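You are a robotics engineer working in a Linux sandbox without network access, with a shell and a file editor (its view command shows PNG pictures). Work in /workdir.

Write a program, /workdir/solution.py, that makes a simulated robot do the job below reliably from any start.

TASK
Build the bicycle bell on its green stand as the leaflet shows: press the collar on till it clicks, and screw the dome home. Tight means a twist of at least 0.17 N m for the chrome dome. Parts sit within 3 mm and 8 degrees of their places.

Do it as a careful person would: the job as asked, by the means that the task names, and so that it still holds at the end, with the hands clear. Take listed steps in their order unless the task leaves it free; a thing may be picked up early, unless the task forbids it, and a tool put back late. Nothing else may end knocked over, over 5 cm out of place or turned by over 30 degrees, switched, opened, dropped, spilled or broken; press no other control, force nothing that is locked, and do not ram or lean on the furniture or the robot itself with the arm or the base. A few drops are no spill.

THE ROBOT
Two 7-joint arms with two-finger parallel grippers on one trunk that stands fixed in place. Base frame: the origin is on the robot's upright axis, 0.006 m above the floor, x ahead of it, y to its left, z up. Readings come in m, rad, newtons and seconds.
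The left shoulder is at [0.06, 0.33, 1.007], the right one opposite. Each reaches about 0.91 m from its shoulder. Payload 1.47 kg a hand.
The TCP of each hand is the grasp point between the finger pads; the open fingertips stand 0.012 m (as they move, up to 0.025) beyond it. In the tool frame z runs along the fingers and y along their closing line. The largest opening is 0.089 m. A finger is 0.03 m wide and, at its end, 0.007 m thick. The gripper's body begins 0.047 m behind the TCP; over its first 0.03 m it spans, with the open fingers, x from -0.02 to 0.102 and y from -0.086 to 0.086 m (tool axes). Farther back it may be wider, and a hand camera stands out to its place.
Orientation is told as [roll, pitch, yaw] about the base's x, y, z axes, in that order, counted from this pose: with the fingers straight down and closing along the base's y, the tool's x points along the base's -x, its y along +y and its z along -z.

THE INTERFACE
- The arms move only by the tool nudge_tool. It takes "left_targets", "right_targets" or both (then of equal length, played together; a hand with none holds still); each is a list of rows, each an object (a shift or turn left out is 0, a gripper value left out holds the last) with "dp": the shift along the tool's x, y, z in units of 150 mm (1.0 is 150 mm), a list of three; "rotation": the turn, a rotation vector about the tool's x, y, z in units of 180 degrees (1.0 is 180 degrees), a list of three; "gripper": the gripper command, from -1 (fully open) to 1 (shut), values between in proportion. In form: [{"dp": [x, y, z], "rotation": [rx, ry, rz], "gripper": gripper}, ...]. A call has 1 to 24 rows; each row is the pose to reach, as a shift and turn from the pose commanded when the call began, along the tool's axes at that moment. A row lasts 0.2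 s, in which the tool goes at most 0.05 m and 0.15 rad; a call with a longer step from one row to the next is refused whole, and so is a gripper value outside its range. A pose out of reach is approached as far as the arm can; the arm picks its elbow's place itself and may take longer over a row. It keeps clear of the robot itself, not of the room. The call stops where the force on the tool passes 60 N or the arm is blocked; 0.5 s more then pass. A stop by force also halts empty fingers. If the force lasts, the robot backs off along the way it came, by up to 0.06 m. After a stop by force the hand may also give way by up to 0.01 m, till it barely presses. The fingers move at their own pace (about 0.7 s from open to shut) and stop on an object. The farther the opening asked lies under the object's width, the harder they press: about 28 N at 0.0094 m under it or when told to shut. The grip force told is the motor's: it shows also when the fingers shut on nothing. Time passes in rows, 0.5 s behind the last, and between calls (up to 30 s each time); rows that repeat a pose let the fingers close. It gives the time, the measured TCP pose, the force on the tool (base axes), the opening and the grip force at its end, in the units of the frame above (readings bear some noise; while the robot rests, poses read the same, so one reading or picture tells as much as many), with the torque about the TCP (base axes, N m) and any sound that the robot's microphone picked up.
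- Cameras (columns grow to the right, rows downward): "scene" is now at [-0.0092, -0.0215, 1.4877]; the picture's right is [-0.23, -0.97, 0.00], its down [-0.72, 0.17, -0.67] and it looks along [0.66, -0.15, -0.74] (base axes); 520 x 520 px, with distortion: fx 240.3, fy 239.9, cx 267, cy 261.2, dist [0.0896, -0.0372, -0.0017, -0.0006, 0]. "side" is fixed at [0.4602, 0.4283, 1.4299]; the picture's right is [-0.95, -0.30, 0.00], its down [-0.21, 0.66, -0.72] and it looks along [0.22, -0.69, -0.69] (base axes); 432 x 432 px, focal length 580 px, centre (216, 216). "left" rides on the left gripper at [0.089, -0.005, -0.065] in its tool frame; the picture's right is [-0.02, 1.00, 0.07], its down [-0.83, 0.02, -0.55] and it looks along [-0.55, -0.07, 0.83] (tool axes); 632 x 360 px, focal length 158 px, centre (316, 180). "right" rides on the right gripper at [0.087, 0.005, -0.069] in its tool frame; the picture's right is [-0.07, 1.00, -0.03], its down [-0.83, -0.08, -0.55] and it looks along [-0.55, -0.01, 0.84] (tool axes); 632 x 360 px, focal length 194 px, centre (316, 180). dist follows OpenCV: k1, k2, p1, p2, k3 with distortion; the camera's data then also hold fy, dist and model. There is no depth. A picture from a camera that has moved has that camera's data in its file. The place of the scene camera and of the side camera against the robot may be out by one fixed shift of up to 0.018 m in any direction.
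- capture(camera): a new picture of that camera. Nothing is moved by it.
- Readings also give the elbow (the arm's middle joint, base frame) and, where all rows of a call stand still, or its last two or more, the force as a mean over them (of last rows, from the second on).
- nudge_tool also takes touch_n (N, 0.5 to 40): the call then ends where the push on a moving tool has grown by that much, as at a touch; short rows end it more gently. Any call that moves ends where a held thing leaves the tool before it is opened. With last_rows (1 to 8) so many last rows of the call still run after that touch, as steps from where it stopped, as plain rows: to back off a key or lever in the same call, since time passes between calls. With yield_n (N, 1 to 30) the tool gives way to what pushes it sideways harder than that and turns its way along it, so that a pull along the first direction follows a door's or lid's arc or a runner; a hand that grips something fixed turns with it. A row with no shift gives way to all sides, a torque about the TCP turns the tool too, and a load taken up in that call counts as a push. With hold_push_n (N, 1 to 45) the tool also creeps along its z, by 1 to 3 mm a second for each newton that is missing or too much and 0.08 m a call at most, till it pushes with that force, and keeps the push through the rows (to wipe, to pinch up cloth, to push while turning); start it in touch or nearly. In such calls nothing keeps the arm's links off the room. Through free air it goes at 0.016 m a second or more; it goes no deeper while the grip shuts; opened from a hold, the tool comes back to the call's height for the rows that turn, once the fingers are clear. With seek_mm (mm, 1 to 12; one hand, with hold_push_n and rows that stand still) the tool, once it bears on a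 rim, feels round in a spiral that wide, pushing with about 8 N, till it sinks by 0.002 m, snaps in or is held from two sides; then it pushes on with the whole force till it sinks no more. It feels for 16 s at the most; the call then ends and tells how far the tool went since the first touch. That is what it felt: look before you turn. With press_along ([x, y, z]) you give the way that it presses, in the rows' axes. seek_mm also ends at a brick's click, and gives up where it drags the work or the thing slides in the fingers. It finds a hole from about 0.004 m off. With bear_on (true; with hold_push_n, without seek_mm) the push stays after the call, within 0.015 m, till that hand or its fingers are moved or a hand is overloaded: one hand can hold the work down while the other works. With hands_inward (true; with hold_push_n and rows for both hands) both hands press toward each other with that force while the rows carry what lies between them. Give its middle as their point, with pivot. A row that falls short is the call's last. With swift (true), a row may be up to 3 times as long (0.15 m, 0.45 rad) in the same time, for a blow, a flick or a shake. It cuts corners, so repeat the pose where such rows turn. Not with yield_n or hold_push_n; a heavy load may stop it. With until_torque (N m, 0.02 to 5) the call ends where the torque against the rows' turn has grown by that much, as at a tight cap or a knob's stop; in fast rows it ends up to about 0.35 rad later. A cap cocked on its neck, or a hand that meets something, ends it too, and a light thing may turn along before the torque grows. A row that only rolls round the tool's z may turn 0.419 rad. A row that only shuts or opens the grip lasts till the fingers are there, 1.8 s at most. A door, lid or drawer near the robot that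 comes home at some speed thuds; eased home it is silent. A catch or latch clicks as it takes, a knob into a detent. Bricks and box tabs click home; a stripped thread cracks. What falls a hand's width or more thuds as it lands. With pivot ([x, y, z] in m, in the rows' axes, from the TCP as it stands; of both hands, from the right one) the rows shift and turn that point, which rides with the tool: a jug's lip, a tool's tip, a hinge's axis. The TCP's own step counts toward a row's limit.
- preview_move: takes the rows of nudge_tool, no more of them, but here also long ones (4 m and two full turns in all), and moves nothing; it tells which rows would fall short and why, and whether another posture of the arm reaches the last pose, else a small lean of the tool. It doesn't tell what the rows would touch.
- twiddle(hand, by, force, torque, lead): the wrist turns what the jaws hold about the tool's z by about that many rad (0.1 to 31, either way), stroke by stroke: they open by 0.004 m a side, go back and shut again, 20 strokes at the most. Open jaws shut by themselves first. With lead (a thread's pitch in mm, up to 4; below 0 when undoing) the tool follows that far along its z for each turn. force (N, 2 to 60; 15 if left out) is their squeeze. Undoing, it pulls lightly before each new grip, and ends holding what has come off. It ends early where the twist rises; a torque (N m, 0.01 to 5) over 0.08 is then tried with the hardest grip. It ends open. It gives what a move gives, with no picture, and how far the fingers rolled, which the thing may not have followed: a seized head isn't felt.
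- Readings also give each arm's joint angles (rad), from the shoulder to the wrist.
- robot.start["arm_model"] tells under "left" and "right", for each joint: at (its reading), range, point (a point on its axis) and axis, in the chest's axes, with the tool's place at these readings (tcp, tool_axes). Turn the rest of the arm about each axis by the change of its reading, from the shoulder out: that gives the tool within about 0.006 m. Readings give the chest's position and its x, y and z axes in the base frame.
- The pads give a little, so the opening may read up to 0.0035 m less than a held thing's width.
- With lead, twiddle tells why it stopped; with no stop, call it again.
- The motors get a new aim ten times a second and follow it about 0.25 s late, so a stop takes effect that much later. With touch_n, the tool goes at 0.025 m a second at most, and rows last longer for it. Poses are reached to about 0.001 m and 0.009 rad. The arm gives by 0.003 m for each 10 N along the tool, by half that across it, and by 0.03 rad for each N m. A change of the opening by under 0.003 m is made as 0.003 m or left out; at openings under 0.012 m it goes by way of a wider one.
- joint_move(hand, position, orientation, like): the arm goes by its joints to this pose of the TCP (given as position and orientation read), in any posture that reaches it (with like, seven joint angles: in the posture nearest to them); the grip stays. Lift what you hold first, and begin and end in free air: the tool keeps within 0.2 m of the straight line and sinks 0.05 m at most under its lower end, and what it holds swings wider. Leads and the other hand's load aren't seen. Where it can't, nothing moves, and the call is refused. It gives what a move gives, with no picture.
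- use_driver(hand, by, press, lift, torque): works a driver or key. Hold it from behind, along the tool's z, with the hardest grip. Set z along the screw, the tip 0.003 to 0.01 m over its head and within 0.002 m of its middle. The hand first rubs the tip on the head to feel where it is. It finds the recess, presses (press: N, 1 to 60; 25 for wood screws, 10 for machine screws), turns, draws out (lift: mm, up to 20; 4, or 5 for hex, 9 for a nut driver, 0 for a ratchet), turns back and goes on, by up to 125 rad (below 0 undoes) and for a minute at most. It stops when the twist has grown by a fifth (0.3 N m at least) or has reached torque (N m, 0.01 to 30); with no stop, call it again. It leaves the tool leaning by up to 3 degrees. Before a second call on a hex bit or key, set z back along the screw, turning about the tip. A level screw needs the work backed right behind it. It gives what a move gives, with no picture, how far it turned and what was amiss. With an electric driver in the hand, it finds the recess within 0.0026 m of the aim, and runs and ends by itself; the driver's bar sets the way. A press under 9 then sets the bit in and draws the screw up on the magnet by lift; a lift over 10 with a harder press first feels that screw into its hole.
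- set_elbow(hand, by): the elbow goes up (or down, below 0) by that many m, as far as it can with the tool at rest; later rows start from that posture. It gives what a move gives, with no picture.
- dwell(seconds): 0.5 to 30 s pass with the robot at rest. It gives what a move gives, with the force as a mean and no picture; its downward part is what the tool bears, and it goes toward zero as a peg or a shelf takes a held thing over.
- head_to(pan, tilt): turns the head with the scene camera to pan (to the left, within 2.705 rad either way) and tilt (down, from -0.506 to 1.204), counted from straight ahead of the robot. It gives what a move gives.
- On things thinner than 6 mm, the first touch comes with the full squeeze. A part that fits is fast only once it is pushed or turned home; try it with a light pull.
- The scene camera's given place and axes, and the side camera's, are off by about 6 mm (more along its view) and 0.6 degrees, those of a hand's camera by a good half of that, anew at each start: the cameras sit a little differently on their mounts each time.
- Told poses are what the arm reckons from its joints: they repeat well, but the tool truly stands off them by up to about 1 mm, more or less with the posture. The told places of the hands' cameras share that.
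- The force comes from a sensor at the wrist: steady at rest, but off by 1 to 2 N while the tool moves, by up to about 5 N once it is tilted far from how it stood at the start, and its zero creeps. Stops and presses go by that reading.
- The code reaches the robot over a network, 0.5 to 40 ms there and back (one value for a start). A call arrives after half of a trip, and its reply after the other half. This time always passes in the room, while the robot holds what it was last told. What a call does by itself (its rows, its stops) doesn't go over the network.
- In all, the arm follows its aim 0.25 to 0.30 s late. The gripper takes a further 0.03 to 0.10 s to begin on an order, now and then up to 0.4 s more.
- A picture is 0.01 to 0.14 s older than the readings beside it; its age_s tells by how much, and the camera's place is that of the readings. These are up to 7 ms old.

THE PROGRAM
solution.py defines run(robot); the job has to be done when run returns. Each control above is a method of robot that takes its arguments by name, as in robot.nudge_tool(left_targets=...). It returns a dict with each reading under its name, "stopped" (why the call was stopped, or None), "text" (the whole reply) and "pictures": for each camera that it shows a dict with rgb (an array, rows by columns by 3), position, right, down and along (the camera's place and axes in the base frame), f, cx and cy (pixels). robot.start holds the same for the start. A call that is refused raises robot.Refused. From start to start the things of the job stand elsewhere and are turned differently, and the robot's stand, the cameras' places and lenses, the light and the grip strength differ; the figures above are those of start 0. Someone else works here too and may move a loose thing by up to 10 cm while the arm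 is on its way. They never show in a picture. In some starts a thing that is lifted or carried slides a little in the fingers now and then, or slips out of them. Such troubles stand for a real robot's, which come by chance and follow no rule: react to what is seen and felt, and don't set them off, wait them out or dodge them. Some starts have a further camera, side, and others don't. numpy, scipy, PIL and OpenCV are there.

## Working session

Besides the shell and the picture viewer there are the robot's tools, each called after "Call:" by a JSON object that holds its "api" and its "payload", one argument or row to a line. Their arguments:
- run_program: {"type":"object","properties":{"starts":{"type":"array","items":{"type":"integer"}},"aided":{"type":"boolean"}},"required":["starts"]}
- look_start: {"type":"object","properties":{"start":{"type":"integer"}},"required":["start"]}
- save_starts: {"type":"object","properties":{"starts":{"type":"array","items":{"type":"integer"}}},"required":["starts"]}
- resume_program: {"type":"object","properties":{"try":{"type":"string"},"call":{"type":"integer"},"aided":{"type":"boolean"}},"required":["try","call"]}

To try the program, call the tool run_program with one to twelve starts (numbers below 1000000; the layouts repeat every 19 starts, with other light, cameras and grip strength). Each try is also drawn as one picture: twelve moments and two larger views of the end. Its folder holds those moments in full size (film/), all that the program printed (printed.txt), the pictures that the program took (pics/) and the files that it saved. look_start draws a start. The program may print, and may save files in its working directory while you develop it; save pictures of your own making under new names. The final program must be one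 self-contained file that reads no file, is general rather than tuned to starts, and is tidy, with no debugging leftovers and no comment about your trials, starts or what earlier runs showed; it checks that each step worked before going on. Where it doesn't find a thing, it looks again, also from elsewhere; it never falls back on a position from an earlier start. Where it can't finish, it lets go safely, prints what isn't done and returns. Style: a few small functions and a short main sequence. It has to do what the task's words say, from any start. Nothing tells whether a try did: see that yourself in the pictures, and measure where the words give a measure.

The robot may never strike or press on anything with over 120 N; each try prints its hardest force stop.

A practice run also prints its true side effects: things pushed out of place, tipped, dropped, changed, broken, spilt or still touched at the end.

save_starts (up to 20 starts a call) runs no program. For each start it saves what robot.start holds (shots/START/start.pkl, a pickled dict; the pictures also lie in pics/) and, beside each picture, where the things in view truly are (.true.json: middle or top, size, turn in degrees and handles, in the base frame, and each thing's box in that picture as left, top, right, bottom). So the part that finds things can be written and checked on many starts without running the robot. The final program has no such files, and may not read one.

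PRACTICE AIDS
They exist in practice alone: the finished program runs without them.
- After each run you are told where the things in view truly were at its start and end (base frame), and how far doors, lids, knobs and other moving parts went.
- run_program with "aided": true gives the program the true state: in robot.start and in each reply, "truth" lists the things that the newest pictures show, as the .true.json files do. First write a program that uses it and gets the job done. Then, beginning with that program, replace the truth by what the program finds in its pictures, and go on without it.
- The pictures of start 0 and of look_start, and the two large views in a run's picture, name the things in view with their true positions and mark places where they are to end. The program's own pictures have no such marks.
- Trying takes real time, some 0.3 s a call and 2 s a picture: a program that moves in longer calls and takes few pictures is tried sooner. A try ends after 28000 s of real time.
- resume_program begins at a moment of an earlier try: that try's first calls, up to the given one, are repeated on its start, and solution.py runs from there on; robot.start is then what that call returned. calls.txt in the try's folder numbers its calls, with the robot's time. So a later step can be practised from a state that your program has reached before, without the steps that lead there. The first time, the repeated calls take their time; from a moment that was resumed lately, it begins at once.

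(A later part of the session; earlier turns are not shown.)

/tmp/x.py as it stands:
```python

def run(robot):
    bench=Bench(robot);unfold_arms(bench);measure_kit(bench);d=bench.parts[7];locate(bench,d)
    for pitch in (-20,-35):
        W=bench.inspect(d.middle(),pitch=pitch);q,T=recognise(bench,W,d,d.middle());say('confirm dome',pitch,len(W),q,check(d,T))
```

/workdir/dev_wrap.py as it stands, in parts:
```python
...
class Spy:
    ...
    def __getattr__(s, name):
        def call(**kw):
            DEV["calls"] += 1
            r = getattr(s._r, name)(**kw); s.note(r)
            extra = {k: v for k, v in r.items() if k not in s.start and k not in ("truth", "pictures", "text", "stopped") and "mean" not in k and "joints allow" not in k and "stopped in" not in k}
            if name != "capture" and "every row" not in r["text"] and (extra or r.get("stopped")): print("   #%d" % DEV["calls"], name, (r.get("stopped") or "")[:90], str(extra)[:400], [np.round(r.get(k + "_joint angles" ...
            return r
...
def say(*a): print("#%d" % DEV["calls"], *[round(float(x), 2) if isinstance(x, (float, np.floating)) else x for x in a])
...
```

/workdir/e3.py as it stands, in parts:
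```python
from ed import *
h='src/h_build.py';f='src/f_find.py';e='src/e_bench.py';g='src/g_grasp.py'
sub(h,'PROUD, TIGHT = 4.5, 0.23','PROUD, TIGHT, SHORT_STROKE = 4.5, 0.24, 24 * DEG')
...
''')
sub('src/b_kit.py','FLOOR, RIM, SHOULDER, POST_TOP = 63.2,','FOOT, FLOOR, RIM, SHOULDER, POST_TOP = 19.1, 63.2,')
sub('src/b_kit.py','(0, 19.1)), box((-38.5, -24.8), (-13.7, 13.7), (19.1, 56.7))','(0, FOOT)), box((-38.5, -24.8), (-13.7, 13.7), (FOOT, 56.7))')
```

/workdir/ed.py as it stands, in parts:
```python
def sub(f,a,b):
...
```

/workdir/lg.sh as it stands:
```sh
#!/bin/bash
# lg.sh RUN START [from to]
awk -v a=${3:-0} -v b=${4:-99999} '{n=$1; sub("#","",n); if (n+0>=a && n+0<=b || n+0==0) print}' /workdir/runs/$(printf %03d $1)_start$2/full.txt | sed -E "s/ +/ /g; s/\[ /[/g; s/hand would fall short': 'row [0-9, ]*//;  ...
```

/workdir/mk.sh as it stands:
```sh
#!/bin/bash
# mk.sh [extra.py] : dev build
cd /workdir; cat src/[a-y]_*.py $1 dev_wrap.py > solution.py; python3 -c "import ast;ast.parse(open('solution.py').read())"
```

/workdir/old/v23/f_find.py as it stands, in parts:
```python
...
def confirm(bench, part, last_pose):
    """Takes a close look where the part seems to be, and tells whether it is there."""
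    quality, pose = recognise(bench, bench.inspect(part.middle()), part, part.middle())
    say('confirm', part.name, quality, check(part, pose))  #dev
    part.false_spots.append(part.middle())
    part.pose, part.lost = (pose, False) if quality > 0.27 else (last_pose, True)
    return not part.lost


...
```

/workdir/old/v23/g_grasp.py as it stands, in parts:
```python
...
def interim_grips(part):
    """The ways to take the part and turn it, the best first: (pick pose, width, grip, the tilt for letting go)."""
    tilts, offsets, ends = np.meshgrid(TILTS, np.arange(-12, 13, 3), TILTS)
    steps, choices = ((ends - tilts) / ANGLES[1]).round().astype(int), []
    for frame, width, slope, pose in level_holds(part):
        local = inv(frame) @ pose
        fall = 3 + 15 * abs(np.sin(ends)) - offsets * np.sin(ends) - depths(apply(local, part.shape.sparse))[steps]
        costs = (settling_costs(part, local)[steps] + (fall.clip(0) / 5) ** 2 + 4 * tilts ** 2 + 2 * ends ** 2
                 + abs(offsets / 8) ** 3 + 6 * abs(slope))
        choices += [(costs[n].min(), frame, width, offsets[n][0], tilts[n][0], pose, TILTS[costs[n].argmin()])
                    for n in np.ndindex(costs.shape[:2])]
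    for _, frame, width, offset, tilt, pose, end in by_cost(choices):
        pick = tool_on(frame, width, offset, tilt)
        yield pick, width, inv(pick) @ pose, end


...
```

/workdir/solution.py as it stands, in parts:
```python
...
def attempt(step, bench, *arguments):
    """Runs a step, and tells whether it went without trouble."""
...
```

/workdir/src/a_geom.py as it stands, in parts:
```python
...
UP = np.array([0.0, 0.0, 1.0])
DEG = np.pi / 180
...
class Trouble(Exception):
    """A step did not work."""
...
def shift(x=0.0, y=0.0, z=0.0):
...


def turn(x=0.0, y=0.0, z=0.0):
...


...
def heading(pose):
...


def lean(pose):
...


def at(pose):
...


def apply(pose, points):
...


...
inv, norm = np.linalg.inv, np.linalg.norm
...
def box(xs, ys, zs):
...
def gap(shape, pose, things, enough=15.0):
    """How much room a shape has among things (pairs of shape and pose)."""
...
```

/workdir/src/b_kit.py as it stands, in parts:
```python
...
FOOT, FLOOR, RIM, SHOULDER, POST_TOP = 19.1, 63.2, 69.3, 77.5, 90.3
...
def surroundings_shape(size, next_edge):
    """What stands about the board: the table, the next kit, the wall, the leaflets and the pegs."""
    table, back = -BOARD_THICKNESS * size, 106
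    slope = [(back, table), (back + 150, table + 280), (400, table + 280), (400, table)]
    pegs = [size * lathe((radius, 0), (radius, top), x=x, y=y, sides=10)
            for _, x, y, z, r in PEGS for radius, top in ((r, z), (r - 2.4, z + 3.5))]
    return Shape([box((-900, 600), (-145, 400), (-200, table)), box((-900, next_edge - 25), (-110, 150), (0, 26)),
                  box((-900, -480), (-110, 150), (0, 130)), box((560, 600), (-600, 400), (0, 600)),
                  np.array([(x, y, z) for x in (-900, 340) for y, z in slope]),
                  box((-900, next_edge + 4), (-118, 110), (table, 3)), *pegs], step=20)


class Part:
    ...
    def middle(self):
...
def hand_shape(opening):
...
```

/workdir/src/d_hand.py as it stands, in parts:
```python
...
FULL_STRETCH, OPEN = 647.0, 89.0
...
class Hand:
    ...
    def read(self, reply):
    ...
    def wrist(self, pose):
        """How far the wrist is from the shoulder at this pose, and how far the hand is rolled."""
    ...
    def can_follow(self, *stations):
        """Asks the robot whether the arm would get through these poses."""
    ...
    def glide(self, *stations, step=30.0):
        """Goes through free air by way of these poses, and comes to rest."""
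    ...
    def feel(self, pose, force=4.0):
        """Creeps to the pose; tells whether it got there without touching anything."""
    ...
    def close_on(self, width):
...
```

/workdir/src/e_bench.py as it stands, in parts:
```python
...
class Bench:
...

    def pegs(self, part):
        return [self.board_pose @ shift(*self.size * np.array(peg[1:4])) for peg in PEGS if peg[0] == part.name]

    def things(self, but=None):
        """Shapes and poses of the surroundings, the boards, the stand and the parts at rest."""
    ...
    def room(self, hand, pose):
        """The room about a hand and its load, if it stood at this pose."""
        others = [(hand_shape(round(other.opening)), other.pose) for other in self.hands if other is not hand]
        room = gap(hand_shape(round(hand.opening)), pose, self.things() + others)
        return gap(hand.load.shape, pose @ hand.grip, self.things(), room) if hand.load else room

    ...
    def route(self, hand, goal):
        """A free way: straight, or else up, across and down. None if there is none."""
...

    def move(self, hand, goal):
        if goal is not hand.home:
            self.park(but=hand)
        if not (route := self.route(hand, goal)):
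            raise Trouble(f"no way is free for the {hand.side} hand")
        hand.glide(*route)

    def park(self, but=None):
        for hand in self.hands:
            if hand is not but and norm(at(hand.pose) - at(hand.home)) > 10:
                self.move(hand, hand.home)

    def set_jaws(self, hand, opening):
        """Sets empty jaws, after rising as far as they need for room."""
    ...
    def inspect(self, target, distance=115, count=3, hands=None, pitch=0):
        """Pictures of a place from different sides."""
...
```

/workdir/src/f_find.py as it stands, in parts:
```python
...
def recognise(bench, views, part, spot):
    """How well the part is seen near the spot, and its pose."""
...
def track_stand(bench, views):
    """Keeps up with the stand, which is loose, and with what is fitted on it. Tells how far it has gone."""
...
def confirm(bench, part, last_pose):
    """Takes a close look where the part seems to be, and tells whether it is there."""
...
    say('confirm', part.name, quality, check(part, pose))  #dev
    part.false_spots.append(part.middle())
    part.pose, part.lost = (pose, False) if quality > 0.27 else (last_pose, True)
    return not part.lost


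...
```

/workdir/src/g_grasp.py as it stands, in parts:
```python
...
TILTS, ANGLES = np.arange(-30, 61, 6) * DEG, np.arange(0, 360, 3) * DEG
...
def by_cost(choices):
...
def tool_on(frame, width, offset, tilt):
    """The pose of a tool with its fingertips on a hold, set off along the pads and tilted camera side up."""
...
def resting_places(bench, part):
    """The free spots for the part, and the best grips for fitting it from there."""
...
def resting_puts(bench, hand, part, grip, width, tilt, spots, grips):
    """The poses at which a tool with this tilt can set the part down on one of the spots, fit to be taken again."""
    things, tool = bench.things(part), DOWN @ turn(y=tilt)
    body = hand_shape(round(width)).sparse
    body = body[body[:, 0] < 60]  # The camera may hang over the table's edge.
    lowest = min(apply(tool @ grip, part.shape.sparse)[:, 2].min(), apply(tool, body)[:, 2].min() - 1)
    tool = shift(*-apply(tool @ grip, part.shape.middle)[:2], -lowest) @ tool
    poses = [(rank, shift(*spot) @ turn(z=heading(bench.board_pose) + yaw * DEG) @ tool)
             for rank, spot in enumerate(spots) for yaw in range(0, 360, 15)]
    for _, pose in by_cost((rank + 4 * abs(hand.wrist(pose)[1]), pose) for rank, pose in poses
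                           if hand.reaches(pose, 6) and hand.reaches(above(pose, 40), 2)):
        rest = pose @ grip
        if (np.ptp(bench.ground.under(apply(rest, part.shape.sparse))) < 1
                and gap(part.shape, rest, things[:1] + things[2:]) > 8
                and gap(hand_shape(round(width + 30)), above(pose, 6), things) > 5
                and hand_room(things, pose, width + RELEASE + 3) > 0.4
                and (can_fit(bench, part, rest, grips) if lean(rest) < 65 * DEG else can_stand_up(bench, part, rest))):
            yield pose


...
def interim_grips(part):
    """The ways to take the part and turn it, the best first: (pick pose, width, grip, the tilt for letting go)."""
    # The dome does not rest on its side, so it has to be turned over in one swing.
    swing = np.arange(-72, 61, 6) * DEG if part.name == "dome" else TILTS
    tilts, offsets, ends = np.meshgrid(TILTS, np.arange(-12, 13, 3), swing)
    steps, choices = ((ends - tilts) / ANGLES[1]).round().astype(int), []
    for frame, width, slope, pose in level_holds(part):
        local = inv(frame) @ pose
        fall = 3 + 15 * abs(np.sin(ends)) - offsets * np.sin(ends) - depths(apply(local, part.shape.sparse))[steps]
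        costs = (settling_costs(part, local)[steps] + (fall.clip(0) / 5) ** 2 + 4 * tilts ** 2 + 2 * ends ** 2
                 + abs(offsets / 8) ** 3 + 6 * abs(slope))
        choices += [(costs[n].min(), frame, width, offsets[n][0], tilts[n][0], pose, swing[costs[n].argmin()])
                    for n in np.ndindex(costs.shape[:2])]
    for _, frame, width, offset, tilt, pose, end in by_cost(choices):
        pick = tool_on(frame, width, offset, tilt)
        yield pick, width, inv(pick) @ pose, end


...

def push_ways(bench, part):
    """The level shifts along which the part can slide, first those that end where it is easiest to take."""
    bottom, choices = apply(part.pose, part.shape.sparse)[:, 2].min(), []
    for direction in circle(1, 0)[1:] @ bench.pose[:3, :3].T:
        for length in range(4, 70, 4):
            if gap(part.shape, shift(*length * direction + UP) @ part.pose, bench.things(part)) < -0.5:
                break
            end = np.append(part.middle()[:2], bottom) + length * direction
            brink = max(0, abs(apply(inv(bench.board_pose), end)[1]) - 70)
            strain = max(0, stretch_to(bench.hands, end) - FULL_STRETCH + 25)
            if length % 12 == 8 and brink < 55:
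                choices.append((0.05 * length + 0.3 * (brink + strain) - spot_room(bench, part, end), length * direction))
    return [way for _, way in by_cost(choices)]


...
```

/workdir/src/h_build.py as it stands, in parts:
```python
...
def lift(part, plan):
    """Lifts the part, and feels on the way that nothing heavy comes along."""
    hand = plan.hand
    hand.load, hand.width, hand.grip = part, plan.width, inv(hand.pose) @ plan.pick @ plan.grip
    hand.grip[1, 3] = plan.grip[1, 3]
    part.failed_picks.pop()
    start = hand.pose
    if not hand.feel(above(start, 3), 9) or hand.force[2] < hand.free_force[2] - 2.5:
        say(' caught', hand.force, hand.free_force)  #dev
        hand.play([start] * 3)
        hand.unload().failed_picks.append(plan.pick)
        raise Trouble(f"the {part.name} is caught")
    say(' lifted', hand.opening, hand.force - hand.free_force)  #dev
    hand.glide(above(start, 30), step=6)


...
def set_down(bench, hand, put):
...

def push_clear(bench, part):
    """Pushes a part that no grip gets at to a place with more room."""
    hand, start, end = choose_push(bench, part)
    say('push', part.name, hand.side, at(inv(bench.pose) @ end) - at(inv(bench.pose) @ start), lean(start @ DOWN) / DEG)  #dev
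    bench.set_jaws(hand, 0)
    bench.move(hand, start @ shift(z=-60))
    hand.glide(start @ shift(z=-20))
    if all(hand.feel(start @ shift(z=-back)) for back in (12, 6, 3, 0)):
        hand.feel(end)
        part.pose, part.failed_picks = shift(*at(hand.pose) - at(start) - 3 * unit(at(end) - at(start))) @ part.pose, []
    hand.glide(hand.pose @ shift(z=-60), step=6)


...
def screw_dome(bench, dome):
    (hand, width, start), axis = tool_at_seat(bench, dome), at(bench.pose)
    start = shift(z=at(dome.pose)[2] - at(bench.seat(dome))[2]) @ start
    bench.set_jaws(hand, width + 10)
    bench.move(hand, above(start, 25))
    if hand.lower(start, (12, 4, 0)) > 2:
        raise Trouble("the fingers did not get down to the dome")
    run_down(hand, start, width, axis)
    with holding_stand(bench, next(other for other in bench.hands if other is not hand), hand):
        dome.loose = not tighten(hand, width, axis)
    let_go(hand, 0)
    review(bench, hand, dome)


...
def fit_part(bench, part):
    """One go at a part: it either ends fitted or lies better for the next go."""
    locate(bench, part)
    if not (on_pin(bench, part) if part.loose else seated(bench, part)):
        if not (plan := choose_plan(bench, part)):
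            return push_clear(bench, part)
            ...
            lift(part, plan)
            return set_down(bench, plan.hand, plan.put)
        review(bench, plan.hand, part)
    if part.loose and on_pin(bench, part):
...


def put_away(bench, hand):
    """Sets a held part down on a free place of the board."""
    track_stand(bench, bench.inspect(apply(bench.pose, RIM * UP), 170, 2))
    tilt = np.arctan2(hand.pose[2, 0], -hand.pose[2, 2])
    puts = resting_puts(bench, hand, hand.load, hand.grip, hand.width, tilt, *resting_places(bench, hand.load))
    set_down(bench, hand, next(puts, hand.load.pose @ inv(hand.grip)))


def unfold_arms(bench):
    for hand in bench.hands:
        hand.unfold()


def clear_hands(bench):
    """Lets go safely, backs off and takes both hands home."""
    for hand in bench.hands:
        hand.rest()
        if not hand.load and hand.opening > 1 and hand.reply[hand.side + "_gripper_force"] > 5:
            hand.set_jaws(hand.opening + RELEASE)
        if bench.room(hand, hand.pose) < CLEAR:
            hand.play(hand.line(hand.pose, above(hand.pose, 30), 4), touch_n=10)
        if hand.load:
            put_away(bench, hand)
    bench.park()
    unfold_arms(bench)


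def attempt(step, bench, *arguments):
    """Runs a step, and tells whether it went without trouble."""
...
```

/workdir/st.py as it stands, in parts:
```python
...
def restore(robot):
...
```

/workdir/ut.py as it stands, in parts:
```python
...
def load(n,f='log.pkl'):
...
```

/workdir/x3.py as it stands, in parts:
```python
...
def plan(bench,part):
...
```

```bash
cd /workdir && cat ed.py && python3 - <<'E'
from ed import sub
sub('src/f_find.py','''    quality, pose = recognise(bench, bench.inspect(part.middle()), part, part.middle())
''','''    views = bench.inspect(part.middle(), pitch=-30 if part.name == "dome" else 0)
    quality, pose = recognise(bench, views, part, part.middle())
''')
E
grep -n "pitch=-30" src/*; W=170 ./lg.sh 25 8 440 600 | head -70; sed -n 485,500p runs/025_start8/calls.txt | cut -c1-150; cat t26.py | head -40; wc -c st.py
```

```text
def sub(f,a,b):
    s=open(f).read(); assert a in s,(f,a); open(f,'w').write(s.replace(a,b))
def between(f,a,b,new):
    s=open(f).read(); i=s.index(a); j=s.index(b,i) if b else len(s); open(f,'w').write(s[:i]+new+s[j:])
src/f_find.py:304:    views = bench.inspect(part.middle(), pitch=-30 if part.name == "dome" else 0)
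#444 confirm dome 0.32 [342.1 -64.3 -12.6] lean 0 | true d [-2.6 0.7 1.1] tilt 0
#445 plan dome right interim w 60.72 74.72 tilt [17. 17.] ends 0 at [-134. -15. 0.] yaw 120 grip [-5. -0. 24.] room 0.92
#450 hover 0.35 True [0.5 -0.13 -0. ]
#456 closed 60.4 60.72 [0. 0.3 2.2]
#457 lifted 60.4 [-0.1 0. -0.6]
 #459 nudge_tool row 5: the held thing left the tool; the commanded pose is now the {'heard': 'thud'} 
Trouble: the dome slipped out of the fingers
#485 stand 0.52 1 [-0.18 -0.13] -0.03
#485 edge -267.0 [-0.3 -0.61 0. ] -0.24
#485 search dome [0.57] [340.2 -24.1 -12.5] lean 5 | true d [-2.7 5.1 1. ] tilt 180
#496 confirm dome 0.53 [334.3 -22. -12.6] lean 0 | true d [-3.4 -0.3 1. ] tilt 180
#497 plan dome right interim w 60.72 74.72 tilt [17. 17.] ends 0 at [-134. -15. 0.] yaw 120 grip [-5. 0. 24.] room 0.93
#501 hover 0.36 True [-0.94 -1.28 0. ]
#507 closed 59.5 60.72 [0.7 0.4 -1.2]
#508 lifted 59.5 [0. 0.2 -0.5]
#514 set down 0.68 [0.4 0.4 -0.3]
Trouble: a place cannot be seen
#532 confirm dome 0.46 [-132.5 -17.9 -0. ] lean 0 | true d [-0.1 -0.8 0.5] tilt 180
#533 plan dome left FIT w 60.72 74.72 tilt [-0. 0.] ends 0 at [0. 0. 72.] yaw 98 grip [0. -0. 22.] room 1.94
#538 hover 0.39 True [2.36 2.2 -0. ]
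Trouble: the dome is no longer where it was
#553 confirm dome 0.39 [-130.9 -15.4 -0. ] lean 0 | true d [-3. 0. 0.5] tilt 180
#554 plan dome left FIT w 60.72 74.72 tilt [0. -0.] ends 0 at [0. 0. 72.] yaw 83 grip [0. 0. 22.] room 1.94
#559 hover 0.29 True [0.33 0.77 -0. ]
#565 closed 59.2 60.72 [0.7 -0.1 -0.2]
#566 lifted 59.2 [0.1 0.2 -0.7]
#571 stand 0.51 1 [-0.89 -0.44] -0.22
#571 in hand [0.17 0.21 0.13 0.17 0.17 0.19] [-2.21 -0.09 -4.62]
#571 held [-0.2 -1.2 102.9] lean 1 | true d [0.4 -0.2 -4.4] tilt 180
 #572 nudge_tool row 10: touch {} 
 #574 nudge_tool row 5: touch c {} 
#574 blocked 26.14 [0.39 -0.28 26.14] [0.5 -0.3 0.4]
 #575 nudge_tool {'the left tool went since the first touch': [0.0008, 0.001, 0.0]} 
#575 lowered [1.49 0.62 26.14] [0.6 -1.1 4.9]
Trouble: the dome does not go down its pin
#583 stand 0.54 1 [0.2 -0.37] -0.51
 #587 nudge_tool row 4: touch c {} 
#587 set down 2.89 [0.8 -0.3 0.2]
Trouble: the dome does not go down its pin
Trouble: the dome does not go down its pin
Trouble: the dome does not go down its pin
Trouble: the dome is no longer where it was
Trouble: the dome does not go down its pin
Trouble: the dome does not go down its pin
Trouble: the dome does not go down its pin
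Trouble: the dome does not go down its pin
Trouble: the dome does not go down its pin
Trouble: the dome does not go down its pin
Trouble: the dome slipped out of the fingers
Not done: dome
485 997.0 s capture
486 1002.1 s nudge_tool
487 1005.5 s nudge_tool
488 1006.6 s dwell
489 1006.6 s capture
490 1012.1 s nudge_tool
491 1015.1 s nudge_tool
492 1016.1 s dwell
493 1016.1 s capture
494 1020.6 s nudge_tool
495 1021.6 s dwell
496 1021.7 s capture
497 1051.7 s preview_move
498 1053.3 s nudge_tool
499 1055.7 s nudge_tool
500 1056.7 s dwell
from lib import *
b,V=state(25,8,496);learn_backdrops(b,V[:18]);p=b.parts[7]
for c in (496,532):
    W=[v for v in V if v.r['call']<=c][-3:];p.pose=W[0].r['parts'][7];t=time.time()
    q,p.pose=recognise(b,W,p,p.middle());print(q,lean(p.pose)/DEG,time.time()-t)
    pl=choose_plan(b,p);print(time.time()-t)
1325 st.py
```

```bash
cd /workdir && grep -n "pitch=-30" src/*; cat st.py | cut -c1-220; python3 st.py 25 8 496 > /tmp/x.py && cat >> /tmp/x.py <<'E'

def run(robot):
    bench = restore(robot)
    while (part := next((part for part in bench.parts if not part.fitted), None)) and part.goes < 8:
        part.goes += 1
        if not attempt(fit_part, bench, part):
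            any(attempt(clear_hands, bench) for _ in range(3))
    any(attempt(clear_hands, bench) for _ in range(3))
    missing = [part.name for part in bench.parts if not part.fitted]
    print("Not done: " + ", ".join(missing) if missing else "The bell is built.")
E
./mk.sh /tmp/x.py; wc solution.py
```

```text
src/f_find.py:304:    views = bench.inspect(part.middle(), pitch=-30 if part.name == "dome" else 0)
# python3 st.py RUN START call > state snippet for resumed tries
import sys,pickle,glob,base64,numpy as np
L=pickle.load(open(f'/workdir/runs/{int(sys.argv[1]):03d}_start{sys.argv[2]}/log.pkl','rb'))
from lib import views,learn_backdrops
b,W=views(sys.argv[1],sys.argv[2]);n=[v.n for v in W if 'survey' in v.tag][0];b.pose=W[n].r['stand'];learn_backdrops(b,W[:n])
s=dict(L['start']);s.pop('truth',0);s['pictures']={k:{a:b for a,b in p.items() if a!='rgb'} for k,p in s['pictures'].items()}
V=[v for v in L['views'] if v['call']<=int(sys.argv[3])+1][-1];N=([v for v in L['views'] if v['call']>V['call']] or [V])[0]
d=dict(start=s,errors=L['errors'],stand=V['stand'],board=V['board'],size=L['size'],parts=N['parts'],fitted=V['fitted'],edge=V['edge'],back=[(h.backdrops,h.bell) for h in b.hands])
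print(f'''
import base64,pickle
def restore(robot):
    d=pickle.loads(base64.b64decode({base64.b64encode(pickle.dumps(d))!r}))
    robot.start=d['start'];b=Bench(robot);b.set_kit(d['stand'],d['size']);b.board_pose=d['board']
    for h,e,k in zip(b.hands,d['errors'],d['back']): h.mount_error,h.arm_error=e;h.backdrops,h.bell=k;h.rest()
    for p,T,f in zip(b.parts,d['parts'],d['fitted']): p.pose=np.eye(4) if T is None else T;p.lost=T is None;p.fitted=f;p.loose=p.loose and not f
    b.set_next_edge(d['edge'])
    return b
''')
  1792  11100 102046 solution.py
```

Call:
{"api": "resume_program", "payload": {
  "try": "025_start8",
  "call": 496,
  "aided": true
}}

```text
start 8: the program ran to its end; ended at 2591 s after 696 calls; force stops 0; side effects: bell dome on the floor; picture: runs/027_start8/film.png
truly, at the start (base frame, m): thumb lever middle [0.555, 0.147, 0.761], turned -133.0 degrees; lever spring middle [0.66, 0.217, 0.76], turned -75.0 degrees; cog middle [0.584, 0.197, 0.76], turned -98.0 degrees; spinner middle [0.635, 0.252, 0.76], turned 67.0 degrees; striker ring middle [0.624, 0.023, 0.76], turned -82.0 degrees; striker ring middle [0.637, -0.027, 0.76], turned 120.0 degrees; collar middle [0.7, 0.043, 0.76], turned -75.0 degrees; chrome dome middle [0.71, -0.134, 0.749], turned -88.0 degrees; black lock nut middle [0.495, 0.398, 0.757], turned -75.0 degrees; lock washer middle [0.471, 0.449, 0.758], turned -75.0 degrees; hub cone middle [0.553, 0.413, 0.759], turned -75.0 degrees; bell base middle [0.645, 0.121, 0.796], turned -75.0 degrees; bicycle bell board middle [0.642, 0.12, 0.75], turned -75.0 degrees; snap ring middle [0.524, 0.483, 0.758], turned -75.0 degrees; driver middle [0.62, 0.441, 0.76], turned -75.0 degrees
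truly, at the end (base frame, m): 
Trouble: the right hand did not get through (stopped in row 20 (right hand): the arm was blocked; the commanded pose is now the measured one)
Trouble: the dome is not to be seen
Trouble: the dome is not to be seen
Trouble: the dome is not to be seen
Trouble: the dome is not to be seen
Trouble: the dome is not to be seen
Trouble: the dome is not to be seen
Not done: dome
```

```bash
cd /workdir && W=230 ./lg.sh 27 8 0 90 | head -50; ls runs/027_start8/film
```

```text
#11 confirm dome 0.8 [334.1 -25.3 10.8] lean 180
#12 plan dome right interim w 60.72 74.72 tilt [53. -73.] ends 54 at [174. -85. 25.] yaw -90 grip [3. -0. 16.] room 4
 #14 nudge_tool row 20: the arm was blocked; the commanded pose is now the measure {'the right forearm leant on something, up to 48 N': '', 'hardest press of base, trunk or arm so far': '48 N', 'stops so far': 1} 
Trouble: the right hand did not get through (row 20: the arm was blocked; the commanded pose is now the measured one)
 #15 dwell {'hardest press of base, trunk or arm so far': '48 N', 'stops so far': 1} 
 #16 dwell {'hardest press of base, trunk or arm so far': '48 N', 'stops so far': 1} 
 #17 nudge_tool {'hardest press of base, trunk or arm so far': '48 N', 'stops so far': 1} 
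 #18 joint_move {'hardest press of base, trunk or arm so far': '48 N', 'stops so far': 1} 
 #19 joint_move {'hardest press of base, trunk or arm so far': '48 N', 'stops so far': 1} 
 #20 nudge_tool {'hardest press of base, trunk or arm so far': '48 N', 'stops so far': 1} 
 #21 nudge_tool {'hardest press of base, trunk or arm so far': '48 N', 'stops so far': 1} 
 #22 dwell {'hardest press of base, trunk or arm so far': '48 N', 'stops so far': 1} 
 #24 nudge_tool {'hardest press of base, trunk or arm so far': '48 N', 'stops so far': 1} 
 #25 dwell {'hardest press of base, trunk or arm so far': '48 N', 'stops so far': 1} 
 #27 nudge_tool {'hardest press of base, trunk or arm so far': '48 N', 'stops so far': 1} 
 #28 dwell {'hardest press of base, trunk or arm so far': '48 N', 'stops so far': 1} 
#29 confirm dome 0.75 [333.9 -25.5 10.6] lean 180
#30 plan dome right interim w 60.72 74.72 tilt [53. -73.] ends 54 at [174. -85. 24.] yaw -90 grip [3. 0. 16.] room 4
 #31 nudge_tool {'hardest press of base, trunk or arm so far': '48 N', 'stops so far': 1} 
 #32 nudge_tool {'hardest press of base, trunk or arm so far': '48 N', 'stops so far': 1} 
 #33 dwell {'hardest press of base, trunk or arm so far': '48 N', 'stops so far': 1} 
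#34 hover 0.92 True [0.76 -0.61 0. ]
 #35 nudge_tool {'hardest press of base, trunk or arm so far': '48 N', 'stops so far': 1} 
 #36 nudge_tool {'hardest press of base, trunk or arm so far': '48 N', 'stops so far': 1} 
 #37 nudge_tool {'hardest press of base, trunk or arm so far': '48 N', 'stops so far': 1} 
 #38 nudge_tool {'hardest press of base, trunk or arm so far': '48 N', 'stops so far': 1} 
 #39 nudge_tool {'hardest press of base, trunk or arm so far': '48 N', 'stops so far': 1} 
 #40 nudge_tool {'hardest press of base, trunk or arm so far': '48 N', 'stops so far': 1} 
#40 closed 60.7 60.72 [0.8 1.8 -2.3]
 #41 nudge_tool {'hardest press of base, trunk or arm so far': '48 N', 'stops so far': 1} 
#41 lifted 60.7 [-0.4 0.4 -0.4]
 #42 nudge_tool {'hardest press of base, trunk or arm so far': '48 N', 'stops so far': 1} 
 #43 nudge_tool {'hardest press of base, trunk or arm so far': '48 N', 'stops so far': 1} 
 #44 nudge_tool {'hardest press of base, trunk or arm so far': '48 N', 'stops so far': 1} 
 #45 nudge_tool {'hardest press of base, trunk or arm so far': '48 N', 'stops so far': 1} 
 #46 nudge_tool {'hardest press of base, trunk or arm so far': '48 N', 'stops so far': 1} 
 #47 nudge_tool row 5: touch {'hardest press of base, trunk or arm so far': '48 N', 'stops so far': 1} 
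 #48 nudge_tool row 4: touch {'hardest press of base, trunk or arm so far': '48 N', 'stops so far': 1} 
#48 set down 1.62 [0.2 2.1 -1.6]
 #49 nudge_tool {'heard': 'thud', 'hardest press of base, trunk or arm so far': '48 N', 'stops so far': 1} 
 #50 nudge_tool {'hardest press of base, trunk or arm so far': '48 N', 'stops so far': 1} 
 #51 nudge_tool {'hardest press of base, trunk or arm so far': '48 N', 'stops so far': 1} 
 #52 nudge_tool {'hardest press of base, trunk or arm so far': '48 N', 'stops so far': 1} 
 #53 nudge_tool {'hardest press of base, trunk or arm so far': '48 N', 'stops so far': 1} 
 #54 nudge_tool {'hardest press of base, trunk or arm so far': '48 N', 'stops so far': 1} 
 #55 dwell {'hardest press of base, trunk or arm so far': '48 N', 'stops so far': 1} 
 #57 nudge_tool {'hardest press of base, trunk or arm so far': '48 N', 'stops so far': 1} 
 #58 dwell {'hardest press of base, trunk or arm so far': '48 N', 'stops so far': 1} 
 #60 nudge_tool {'hardest press of base, trunk or arm so far': '48 N', 'stops so far': 1} 
 #61 dwell {'hardest press of base, trunk or arm so far': '48 N', 'stops so far': 1} 
00_0s.png
01_49s.png
02_113s.png
03_246s.png
04_384s.png
05_589s.png
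06_857s.png
07_1074s.png
08_1325s.png
09_1728s.png
10_2125s.png
11_2591s.png
```

View /workdir/runs/027_start8/film.png

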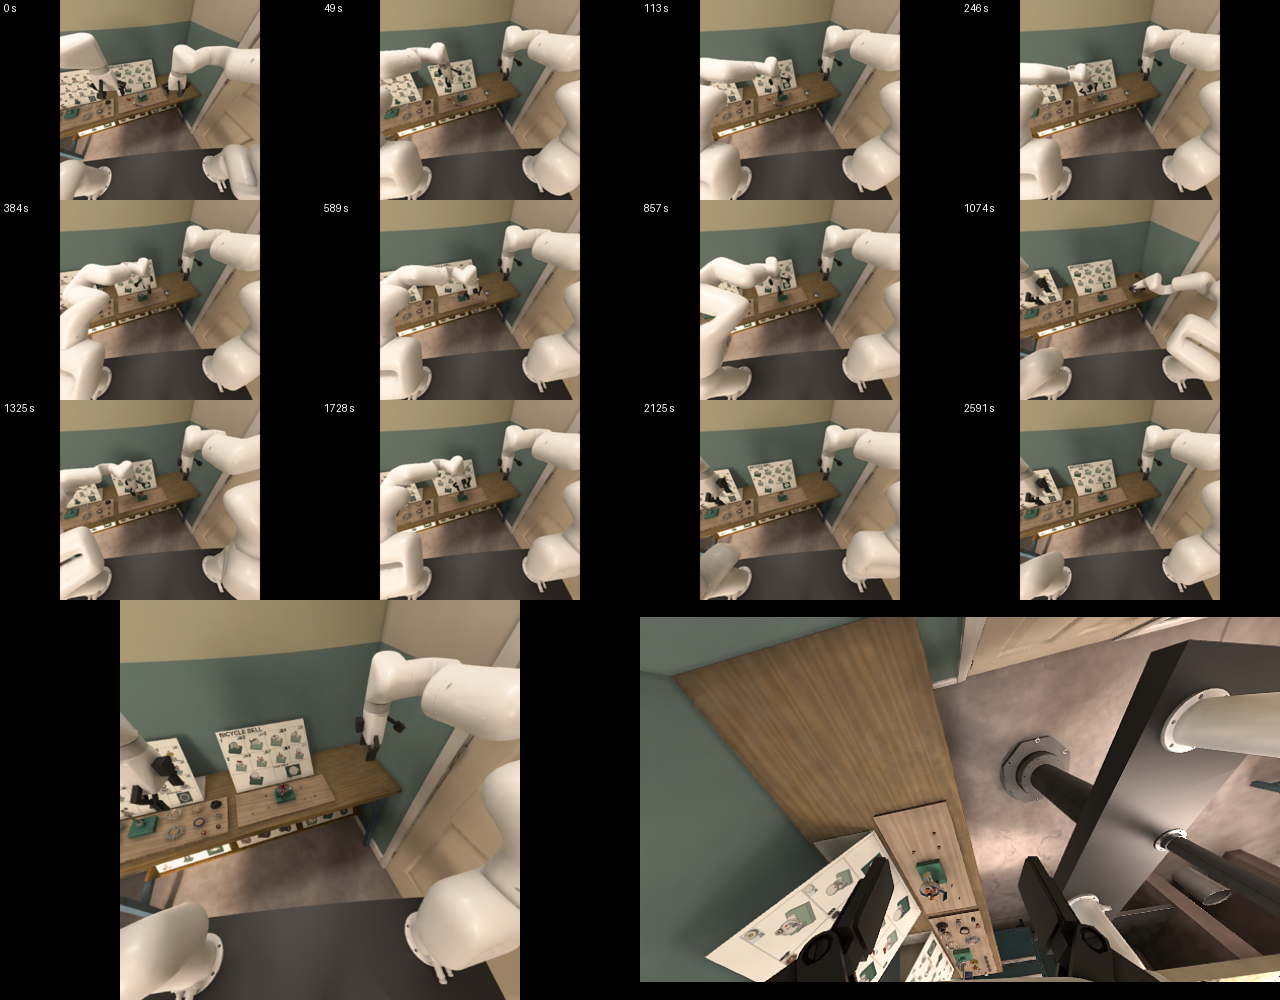

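```bash
cd /workdir && rm -rf old/v24 && cp -r src old/v24 && python3 - <<'E'
from ed import sub
sub('src/g_grasp.py','''    # The dome does not rest on its side, so it has to be turned over in one swing.
    swing = np.arange(-72, 61, 6) * DEG if part.name == "dome" else TILTS
    tilts, offsets, ends = np.meshgrid(TILTS, np.arange(-12, 13, 3), swing)
''','''    tilts, offsets, ends = np.meshgrid(TILTS, np.arange(-12, 13, 3), TILTS)
''')
sub('src/g_grasp.py','swing[costs[n].argmin()]','TILTS[costs[n].argmin()]')
sub('src/g_grasp.py','''    body = body[body[:, 0] < 60]  # The camera may hang over the table's edge.
''','')
sub('src/b_kit.py','''box((-900, -480), (-110, 150), (0, 130)), box((560, 600), (-600, 400), (0, 600)),
''','''box((-900, -480), (-110, 150), (0, 130)),
                  box((560, 600), (-600, 400), (0, 110)), box((490, 600), (-600, 400), (110, 600)),
''')
sub('src/e_bench.py','''    def pegs(self, part):''','''    def other(self, hand):
        return self.hands[hand is self.hands[0]]

    def pegs(self, part):''')
sub('src/e_bench.py','''        others = [(hand_shape(round(other.opening)), other.pose) for other in self.hands if other is not hand]
        room = gap(hand_shape(round(hand.opening)), pose, self.things() + others)
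''','''        other = self.other(hand)
        room = gap(hand_shape(round(hand.opening)), pose, [*self.things(), (hand_shape(round(other.opening)), other.pose)])
''')
sub('src/h_build.py','''next(other for other in bench.hands if other is not hand), hand)''','''bench.other(hand), hand)''')
sub('src/h_build.py','''    hand.grip[1, 3] = plan.grip[1, 3]
''','''    hand.grip[1, 3] = plan.grip[1, 3]
    part.pose = hand.pose @ hand.grip
''')
s=open('src/h_build.py').read()
i=s.index('def put_away');j=s.index('def unfold_arms')
s=s[:i]+s[j:]
new='''def put_away(bench, hand):
    """Sets a held part down on a free place of the board, the way up that it lay."""
    track_stand(bench, bench.inspect(apply(bench.pose, RIM * UP), 170, 2))
    pick = hand.load.pose @ inv(hand.grip)
    tilt = np.arctan2(pick[2, 0], -pick[2, 2])
    puts = resting_puts(bench, hand, hand.load, hand.grip, hand.width, tilt, *resting_places(bench, hand.load))
    set_down(bench, hand, next(puts, pick))


def turn_over(bench, giver):
    """Passes the dome, held by its open side, to the other hand, which sets it down upright."""
    dome, taker, back = giver.load, bench.other(giver), shift(z=-70)
    give, take = choose_meeting(bench, giver, back)
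    bench.move(giver, give)
    take = giver.pose @ inv(give) @ take
    taker.set_jaws(giver.width + 14)
    bench.travel(taker, take @ back)
    if not all(taker.feel(take @ shift(z=-short), 6) for short in (30, 10, 0)):
        raise Trouble("the second hand did not get at the dome")
    taker.close_on(giver.width)
    taker.load, taker.width, taker.grip = dome, giver.width, inv(taker.pose) @ giver.pose @ giver.grip
    giver.load, dome.pose = None, dome.pose @ dome.flip
    giver.set_jaws(OPEN)
    giver.glide(give @ back, step=10)
    put_away(bench, taker)


'''
s=s.replace('def push_clear',new+'def push_clear')
s=s.replace('''            return set_down(bench, plan.hand, plan.put)
''','''            cup_up = part.name == "dome" and lean(part.pose) > np.pi / 2
            return turn_over(bench, plan.hand) if cup_up else set_down(bench, plan.hand, plan.put)
''')
open('src/h_build.py','w').write(s)
sub('src/e_bench.py','''    def move(self, hand, goal):
        if goal is not hand.home:
            self.park(but=hand)
        if not (route := self.route(hand, goal)):
            raise Trouble(f"no way is free for the {hand.side} hand")
        hand.glide(*route)

    def park(self, but=None):
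        for hand in self.hands:
            if hand is not but and norm(at(hand.pose) - at(hand.home)) > 10:
                self.move(hand, hand.home)
''','''    def travel(self, hand, goal):
        if not (route := self.route(hand, goal)):
            raise Trouble(f"no way is free for the {hand.side} hand")
        hand.glide(*route)

    def park(self, but=None):
        for hand in self.hands:
            if hand is not but and norm(at(hand.pose) - at(hand.home)) > 10:
                self.travel(hand, hand.home)

    def move(self, hand, goal):
        self.park(but=hand)
        self.travel(hand, goal)
''')
sub('src/g_grasp.py','''def push_ways(''','''def choose_meeting(bench, giver, back):
    """The poses at which both hands, facing each other over the board with jaws crosswise, hold the giver's load."""
    taker, choices = bench.other(giver), []
    toward = turn(y=np.pi / 2 if giver.side == "left" else -np.pi / 2)
    for x, roll, cross in itertools.product((-110, 0), range(0, 360, 30), (-90, 90)):
        meeting = bench.pose @ shift(x, -20, 190) @ toward @ turn(z=roll * DEG)
        give = meeting @ inv(giver.grip)
        take = meeting @ turn(z=heading(inv(giver.grip)) + cross * DEG) @ tool_on(*giver.load.holds[0], 0, 0)
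        choices.append((max(abs(giver.wrist(give)[1]), abs(taker.wrist(take)[1])) + x / 100, give, take))
    for _, give, take in by_cost(choices):
        routes = bench.route(giver, give), bench.route(taker, take @ back)
        if all(routes) and giver.can_follow(*routes[0], give @ back) and taker.can_follow(*routes[1], take):
            say('meeting', at(inv(bench.pose) @ give), giver.wrist(give), taker.wrist(take), give[:3, 0], take[:3, 0])  #dev
            return give, take
    raise Trouble("the hands cannot meet")


def push_ways(''')
sub('dev_wrap.py','''and "stopped in" not in k}''','''and "stopped in" not in k and "so far" not in k}''')
E
sed -i 's/part.goes < 8/part.goes < 3/' /tmp/x.py; ./mk.sh /tmp/x.py
```

```text
(no output)
```

Call:
{"api": "resume_program", "payload": {
  "try": "025_start8",
  "call": 496,
  "aided": true
}}

```text
start 8: the program ran to its end; ended at 1552 s after 231 calls; force stops 0; side effects: none; picture: runs/028_start8/film.png
truly, at the start (base frame, m): thumb lever middle [0.555, 0.147, 0.761], turned -133.0 degrees; lever spring middle [0.66, 0.217, 0.76], turned -75.0 degrees; cog middle [0.584, 0.197, 0.76], turned -98.0 degrees; spinner middle [0.635, 0.252, 0.76], turned 67.0 degrees; striker ring middle [0.624, 0.023, 0.76], turned -82.0 degrees; striker ring middle [0.637, -0.027, 0.76], turned 120.0 degrees; collar middle [0.7, 0.043, 0.76], turned -75.0 degrees; chrome dome middle [0.71, -0.134, 0.749], turned -88.0 degrees; black lock nut middle [0.495, 0.398, 0.757], turned -75.0 degrees; lock washer middle [0.471, 0.449, 0.758], turned -75.0 degrees; hub cone middle [0.553, 0.413, 0.759], turned -75.0 degrees; bell base middle [0.645, 0.121, 0.796], turned -75.0 degrees; bicycle bell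 board middle [0.642, 0.12, 0.75], turned -75.0 degrees; snap ring middle [0.524, 0.483, 0.758], turned -75.0 degrees; driver middle [0.62, 0.441, 0.76], turned -75.0 degrees
truly, at the end (base frame, m): thumb lever middle [0.623, 0.126, 0.825], turned -78.0 degrees; lever spring middle [0.629, 0.12, 0.821], turned -95.0 degrees; cog middle [0.651, 0.108, 0.82], turned -104.0 degrees; spinner middle [0.647, 0.122, 0.825], turned 103.0 degrees; striker ring middle [0.651, 0.106, 0.831], turned -97.0 degrees; striker ring middle [0.643, 0.139, 0.831], turned 119.0 degrees; collar middle [0.647, 0.122, 0.833], turned -113.0 degrees; chrome dome middle [0.647, 0.122, 0.834], turned -165.0 degrees; lock washer middle [0.471, 0.449, 0.758], turned -75.0 degrees; black lock nut middle [0.495, 0.398, 0.757], turned -75.0 degrees; hub cone middle [0.553, 0.413, 0.759], turned -75.0 degrees; snap ring middle [0.524, 0.483, 0.758], turned -75.0 degrees; hub sprocket middle [0.485, 0.566, 0.758], turned -75.0 degrees; driver middle [0.62, 0.441, 0.76], turned -75.0 degrees; ball cage middle [0.602, 0.521, 0.758], turned -75.0 degrees; ball ring middle [0.578, 0.603, 0.755], turned -75.0 degrees
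The bell is built.
```

```bash
cd /workdir; W=190 ./lg.sh 28 8 | head -100
```

```text
#11 confirm dome 0.8 [334. -25.3 10.8] lean 180
#12 plan dome right interim w 60.72 74.72 tilt [30. 24.] ends 174 at [-134. -14. 24.] yaw 90 grip [2. 0. 15.] room 4
#16 hover 1.0 True [0.68 0.16 0. ]
#22 closed 60.7 60.72 [1. 0.8 -1.6]
#23 lifted 60.7 [0. 0. -0.7]
#26 meeting [-99.43 -29.05 190.02] (np.float64(522.6740329819924), np.float64(-0.7817757863169997)) (np.float64(433.9019091990602), np.float64(-0.9298171631915835)) [0.96 -0.27 0. ] [0. 0. -
#36 closed 60.7 60.72 [-2. -1.3 1.1]
#46 stand 0.51 1 [0.18 -0.38] -0.41
#50 set down -0.41 [0.5 -0.8 -0.1]
#62 confirm dome 0.42 [-133.6 -15.6 -0. ] lean 0 | true d [0.9 -0.5 0.5] tilt 0
#63 plan dome left FIT w 60.72 74.72 tilt [-0. -0.] ends 0 at [-0. -0. 72.] yaw 83 grip [0. 0. 22.] room 1.94
#67 hover 0.37 True [0.46 0.29 -0. ]
#73 closed 60.4 60.72 [0.7 -0.4 -0.1]
#74 lifted 60.4 [0. -0.2 -0.2]
#79 stand 0.51 1 [-0.85 0.13] 0.29
#79 in hand [0.64 0.11 0.49 0.49 0.35 0.11] [0.16 -0.04 0.29]
#79 held [0.7 0.4 98.2] lean 1 | true d [0.2 -0.7 1.3] tilt 0
 #85 nudge_tool row 8: touch c {} 
 #87 nudge_tool row 5: touch c {} 
 #88 nudge_tool row 5: touch c {} 
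#88 lowered [-0.26 0.11 2.83] [0.9 -0.3 0.4]
#101 stand 0.64 1 [0.25 0.18] -0.41
#101 lever [0.1 -0.17 -0.26] -1.97
#101 review dome [0.56 0.54 0.48 0.28 0.21 0.17 0.13 0.1 ] [0.08 0.1 2.19] -0.32 [0.3 0.7 74.5] lean 0 | true d [0.3 -1.1 1.9] tilt 0
#107 closed 60.0 60.72 [0.4 -0.1 0.2]
#108 stroke 845.21 [-0.7 -0.1 3. ] 50.0 -89.86
#112 closed 60.0 60.72 [0.7 -0.6 -0.1]
#113 stroke 844.91 [1.4 1.6 2.3] 40.0 -90.09
#117 closed 60.0 60.72 [0.9 -0.3 -0.2]
#118 stroke 844.61 [0.3 -0.6 2.6] 50.0 -90.09
#122 closed 59.5 60.72 [0.6 -0.2 0. ]
#123 stroke 844.81 [2.7 -1.1 3.2] 60.0 -90.49
#127 closed 59.5 60.72 [3.5 -1. -0.2]
#128 stroke 844.61 [3. -0.2 3. ] 40.0 -89.81
#132 closed 59.5 60.72 [0.8 0. -0.1]
#133 stroke 844.41 [0.6 -0.3 2.4] 50.0 -89.92
#137 closed 59.5 60.72 [0.2 -0.4 2.2]
#138 stroke 844.61 [-0.2 0.6 3.4] 50.0 -89.92
#142 closed 59.5 60.72 [0.7 -0.3 -0.1]
#143 stroke 844.11 [1.3 -0.1 2.6] 50.0 -90.09
#147 closed 59.5 60.72 [0.6 -0.4 -0.3]
#148 stroke 844.21 [1.1 -0.7 3.4] 50.0 -90.09
#152 closed 59.5 60.72 [1.1 -0.4 -0.1]
#153 stroke 844.51 [2.7 -1.7 2.9] 50.0 -89.86
#157 closed 59.5 60.72 [1. -0.4 -0.3]
#158 stroke 844.51 [-0.4 0.8 3.2] 60.0 -89.98
#162 closed 59.5 60.72 [1. -0.2 0. ]
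#163 stroke 844.71 [-0.3 -1.4 2.7] 50.0 -89.98
#167 closed 59.5 60.72 [0.9 -0.4 -0.3]
 #168 nudge_tool row 11: the torque grew by the amount asked; the commanded pose is {} 
#168 stroke 844.41 [0.9 0.3 -0.1] -20.0 -63.39
#172 bearing [(26, (-32, 0, 62, 80)), (25, (0, -15, 62, 80)), (24, (-32, -15, 62, 80)), (22, (32, -30, 62, 80))]
 #178 nudge_tool row 11: touch {} 
 #179 nudge_tool {'right_still pressing with': 15} 
#179 bears [-0.06 0.95 0.31] [-5.6 -4.1 14.7] 0.0 [-1.02 -0.28 -0.17]
 #180 nudge_tool {'right_still pressing with': 15} 
#180 closed 60.4 60.72 [-1.6 0.7 1.5]
 #181 nudge_tool {'right_still pressing with': 15} 
#181 twist 79.64 [1.7 0.3 1.2] -1.09 [-0.97 -0.17 95.91]
 #182 nudge_tool {'right_still pressing with': 15} 
#182 twist 99.86 [2.4 0.2 1.6] -2.46 [-0.97 -0.17 95.91]
 #183 nudge_tool {'right_still pressing with': 15} 
#183 twist 89.73 [2.8 0.4 1.7] -3.27 [-0.97 -0.17 95.91]
 #184 nudge_tool {'right_still pressing with': 15} 
#184 twist 119.44 [2.6 0.4 1.5] -4.58 [-0.97 -0.07 95.91]
 #185 nudge_tool {'right_still pressing with': 15} 
#185 twist 119.56 [2.9 0.3 1.6] -5.67 [-0.97 -0.07 95.91]
 #186 nudge_tool {'right_still pressing with': 15} 
#186 twist 129.17 [2.9 0.4 1.8] -6.47 [-0.97 0.03 95.91]
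 #187 nudge_tool {'right_still pressing with': 15} 
#187 twist 129.05 [2.5 0.6 2.1] -7.68 [-0.87 0.03 95.91]
 #188 nudge_tool {'right_still pressing with': 15} 
#188 twist 129.11 [2.8 0.2 1.8] -8.59 [-0.87 0.13 95.91]
 #189 nudge_tool {'right_still pressing with': 15} 
#189 twist 149.22 [2.6 0.1 1.6] -9.57 [-0.87 0.13 95.91]
 #190 nudge_tool {'right_still pressing with': 15} 
#190 twist 149.02 [2.7 0. 1.7] -10.31 [-0.97 0.23 95.91]
 #191 nudge_tool {'right_still pressing with': 15} 
#191 twist 158.87 [2.5 0.2 1.9] -11.34 [-0.97 0.23 95.91]
 #192 nudge_tool {'right_still pressing with': 15} 
#192 twist 168.97 [2.5 0.1 2.1] -12.09 [-0.97 0.23 96.11]
 #193 nudge_tool {'right_still pressing with': 15} 
#193 twist 168.58 [2.5 0.5 1.5] -12.95 [-0.97 0.23 96.11]
 #194 nudge_tool {'right_still pressing with': 15} 
#194 twist 188.56 [2.6 0.5 1.9] -13.69 [-0.97 0.23 96.11]
 #195 nudge_tool {'right_still pressing with': 15} 
#195 twist 187.75 [2.5 1.1 2. ] -14.38 [-0.97 0.33 96.11]
 #196 nudge_tool {'right_still pressing with': 15} 
#196 twist 197.82 [2.3 1.1 2. ] -15.18 [-0.97 0.33 96.11]
 #197 nudge_tool {'right_still pressing with': 15} 
#197 twist 197.94 [2.8 0.8 1.6] -15.87 [-0.97 0.33 96.11]
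 #198 nudge_tool {'right_still pressing with': 15} 
#198 twist 208.11 [-0.1 1.6 2.4] -16.5 [-0.97 0.33 96.11]
 #199 nudge_tool {'right_still pressing with': 15} 
#199 twist 198.05 [2.8 0.4 1.6] -17.19 [-0.97 0.43 96.11]
 #200 nudge_tool {'right_still pressing with': 15} 
#200 twist 197.49 [2.3 1.2 1.5] -17.76 [-0.97 0.43 96.11]
 #201 nudge_tool {'right_still pressing with': 15} 
#201 twist 196.48 [2.1 2.6 2. ] -19.02 [-0.87 0.43 96.11]
 #202 nudge_tool {'right_still pressing with': 15} 
```

```bash
cd /workdir && sed -i 's/and "so far" not in k}/and "so far" not in k and "still pressing" not in k}/' dev_wrap.py; W=150 ./lg.sh 28 8 202 | grep -v "still pressing"; ./mk.sh; cp -r src old/v25
```

```text
#202 twist 216.42 [2.3 2.3 1.8] -19.59 [-0.87 0.53 96.11]
#203 twist 216.78 [2.2 2.2 2. ] -20.17 [-0.77 0.53 96.11]
#204 twist 216.81 [2. 2.3 2. ] -20.8 [-0.77 0.53 96.11]
#205 twist 216.68 [2.1 2.4 2. ] -21.37 [-0.77 0.53 96.01]
#206 twist 216.33 [2.2 2.5 2. ] -22.06 [-0.77 0.63 96.01]
#207 twist 216.64 [2.2 2.1 2. ] -22.64 [-0.77 0.63 96.01]
#208 twist 316.53 [2. 2.4 1.9] -23.16 [-0.77 0.63 96.01]
#210 eased [0.94 1.45 0.41] [0.4 2.2 1.6] 0.0 [-0.25 -0.08 -0.02]
#211 up [-0.06 0.55 2.81] [-0.2 1.1 -2. ]
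#226 stand 0.65 1 [0.58 0.33] -1.11
#226 lever [0.12 -0.24 -0.26] -2.43
#226 review dome [0.59 0.52 0.39 0.22 0.19 0.16 0.13 0.1 ] [0.16 0.01 0. ] -0.51 [0.2 1.4 72.4] lean 1 | true d [-0.3 -0.3 1.1] tilt 0
The bell is built.
```

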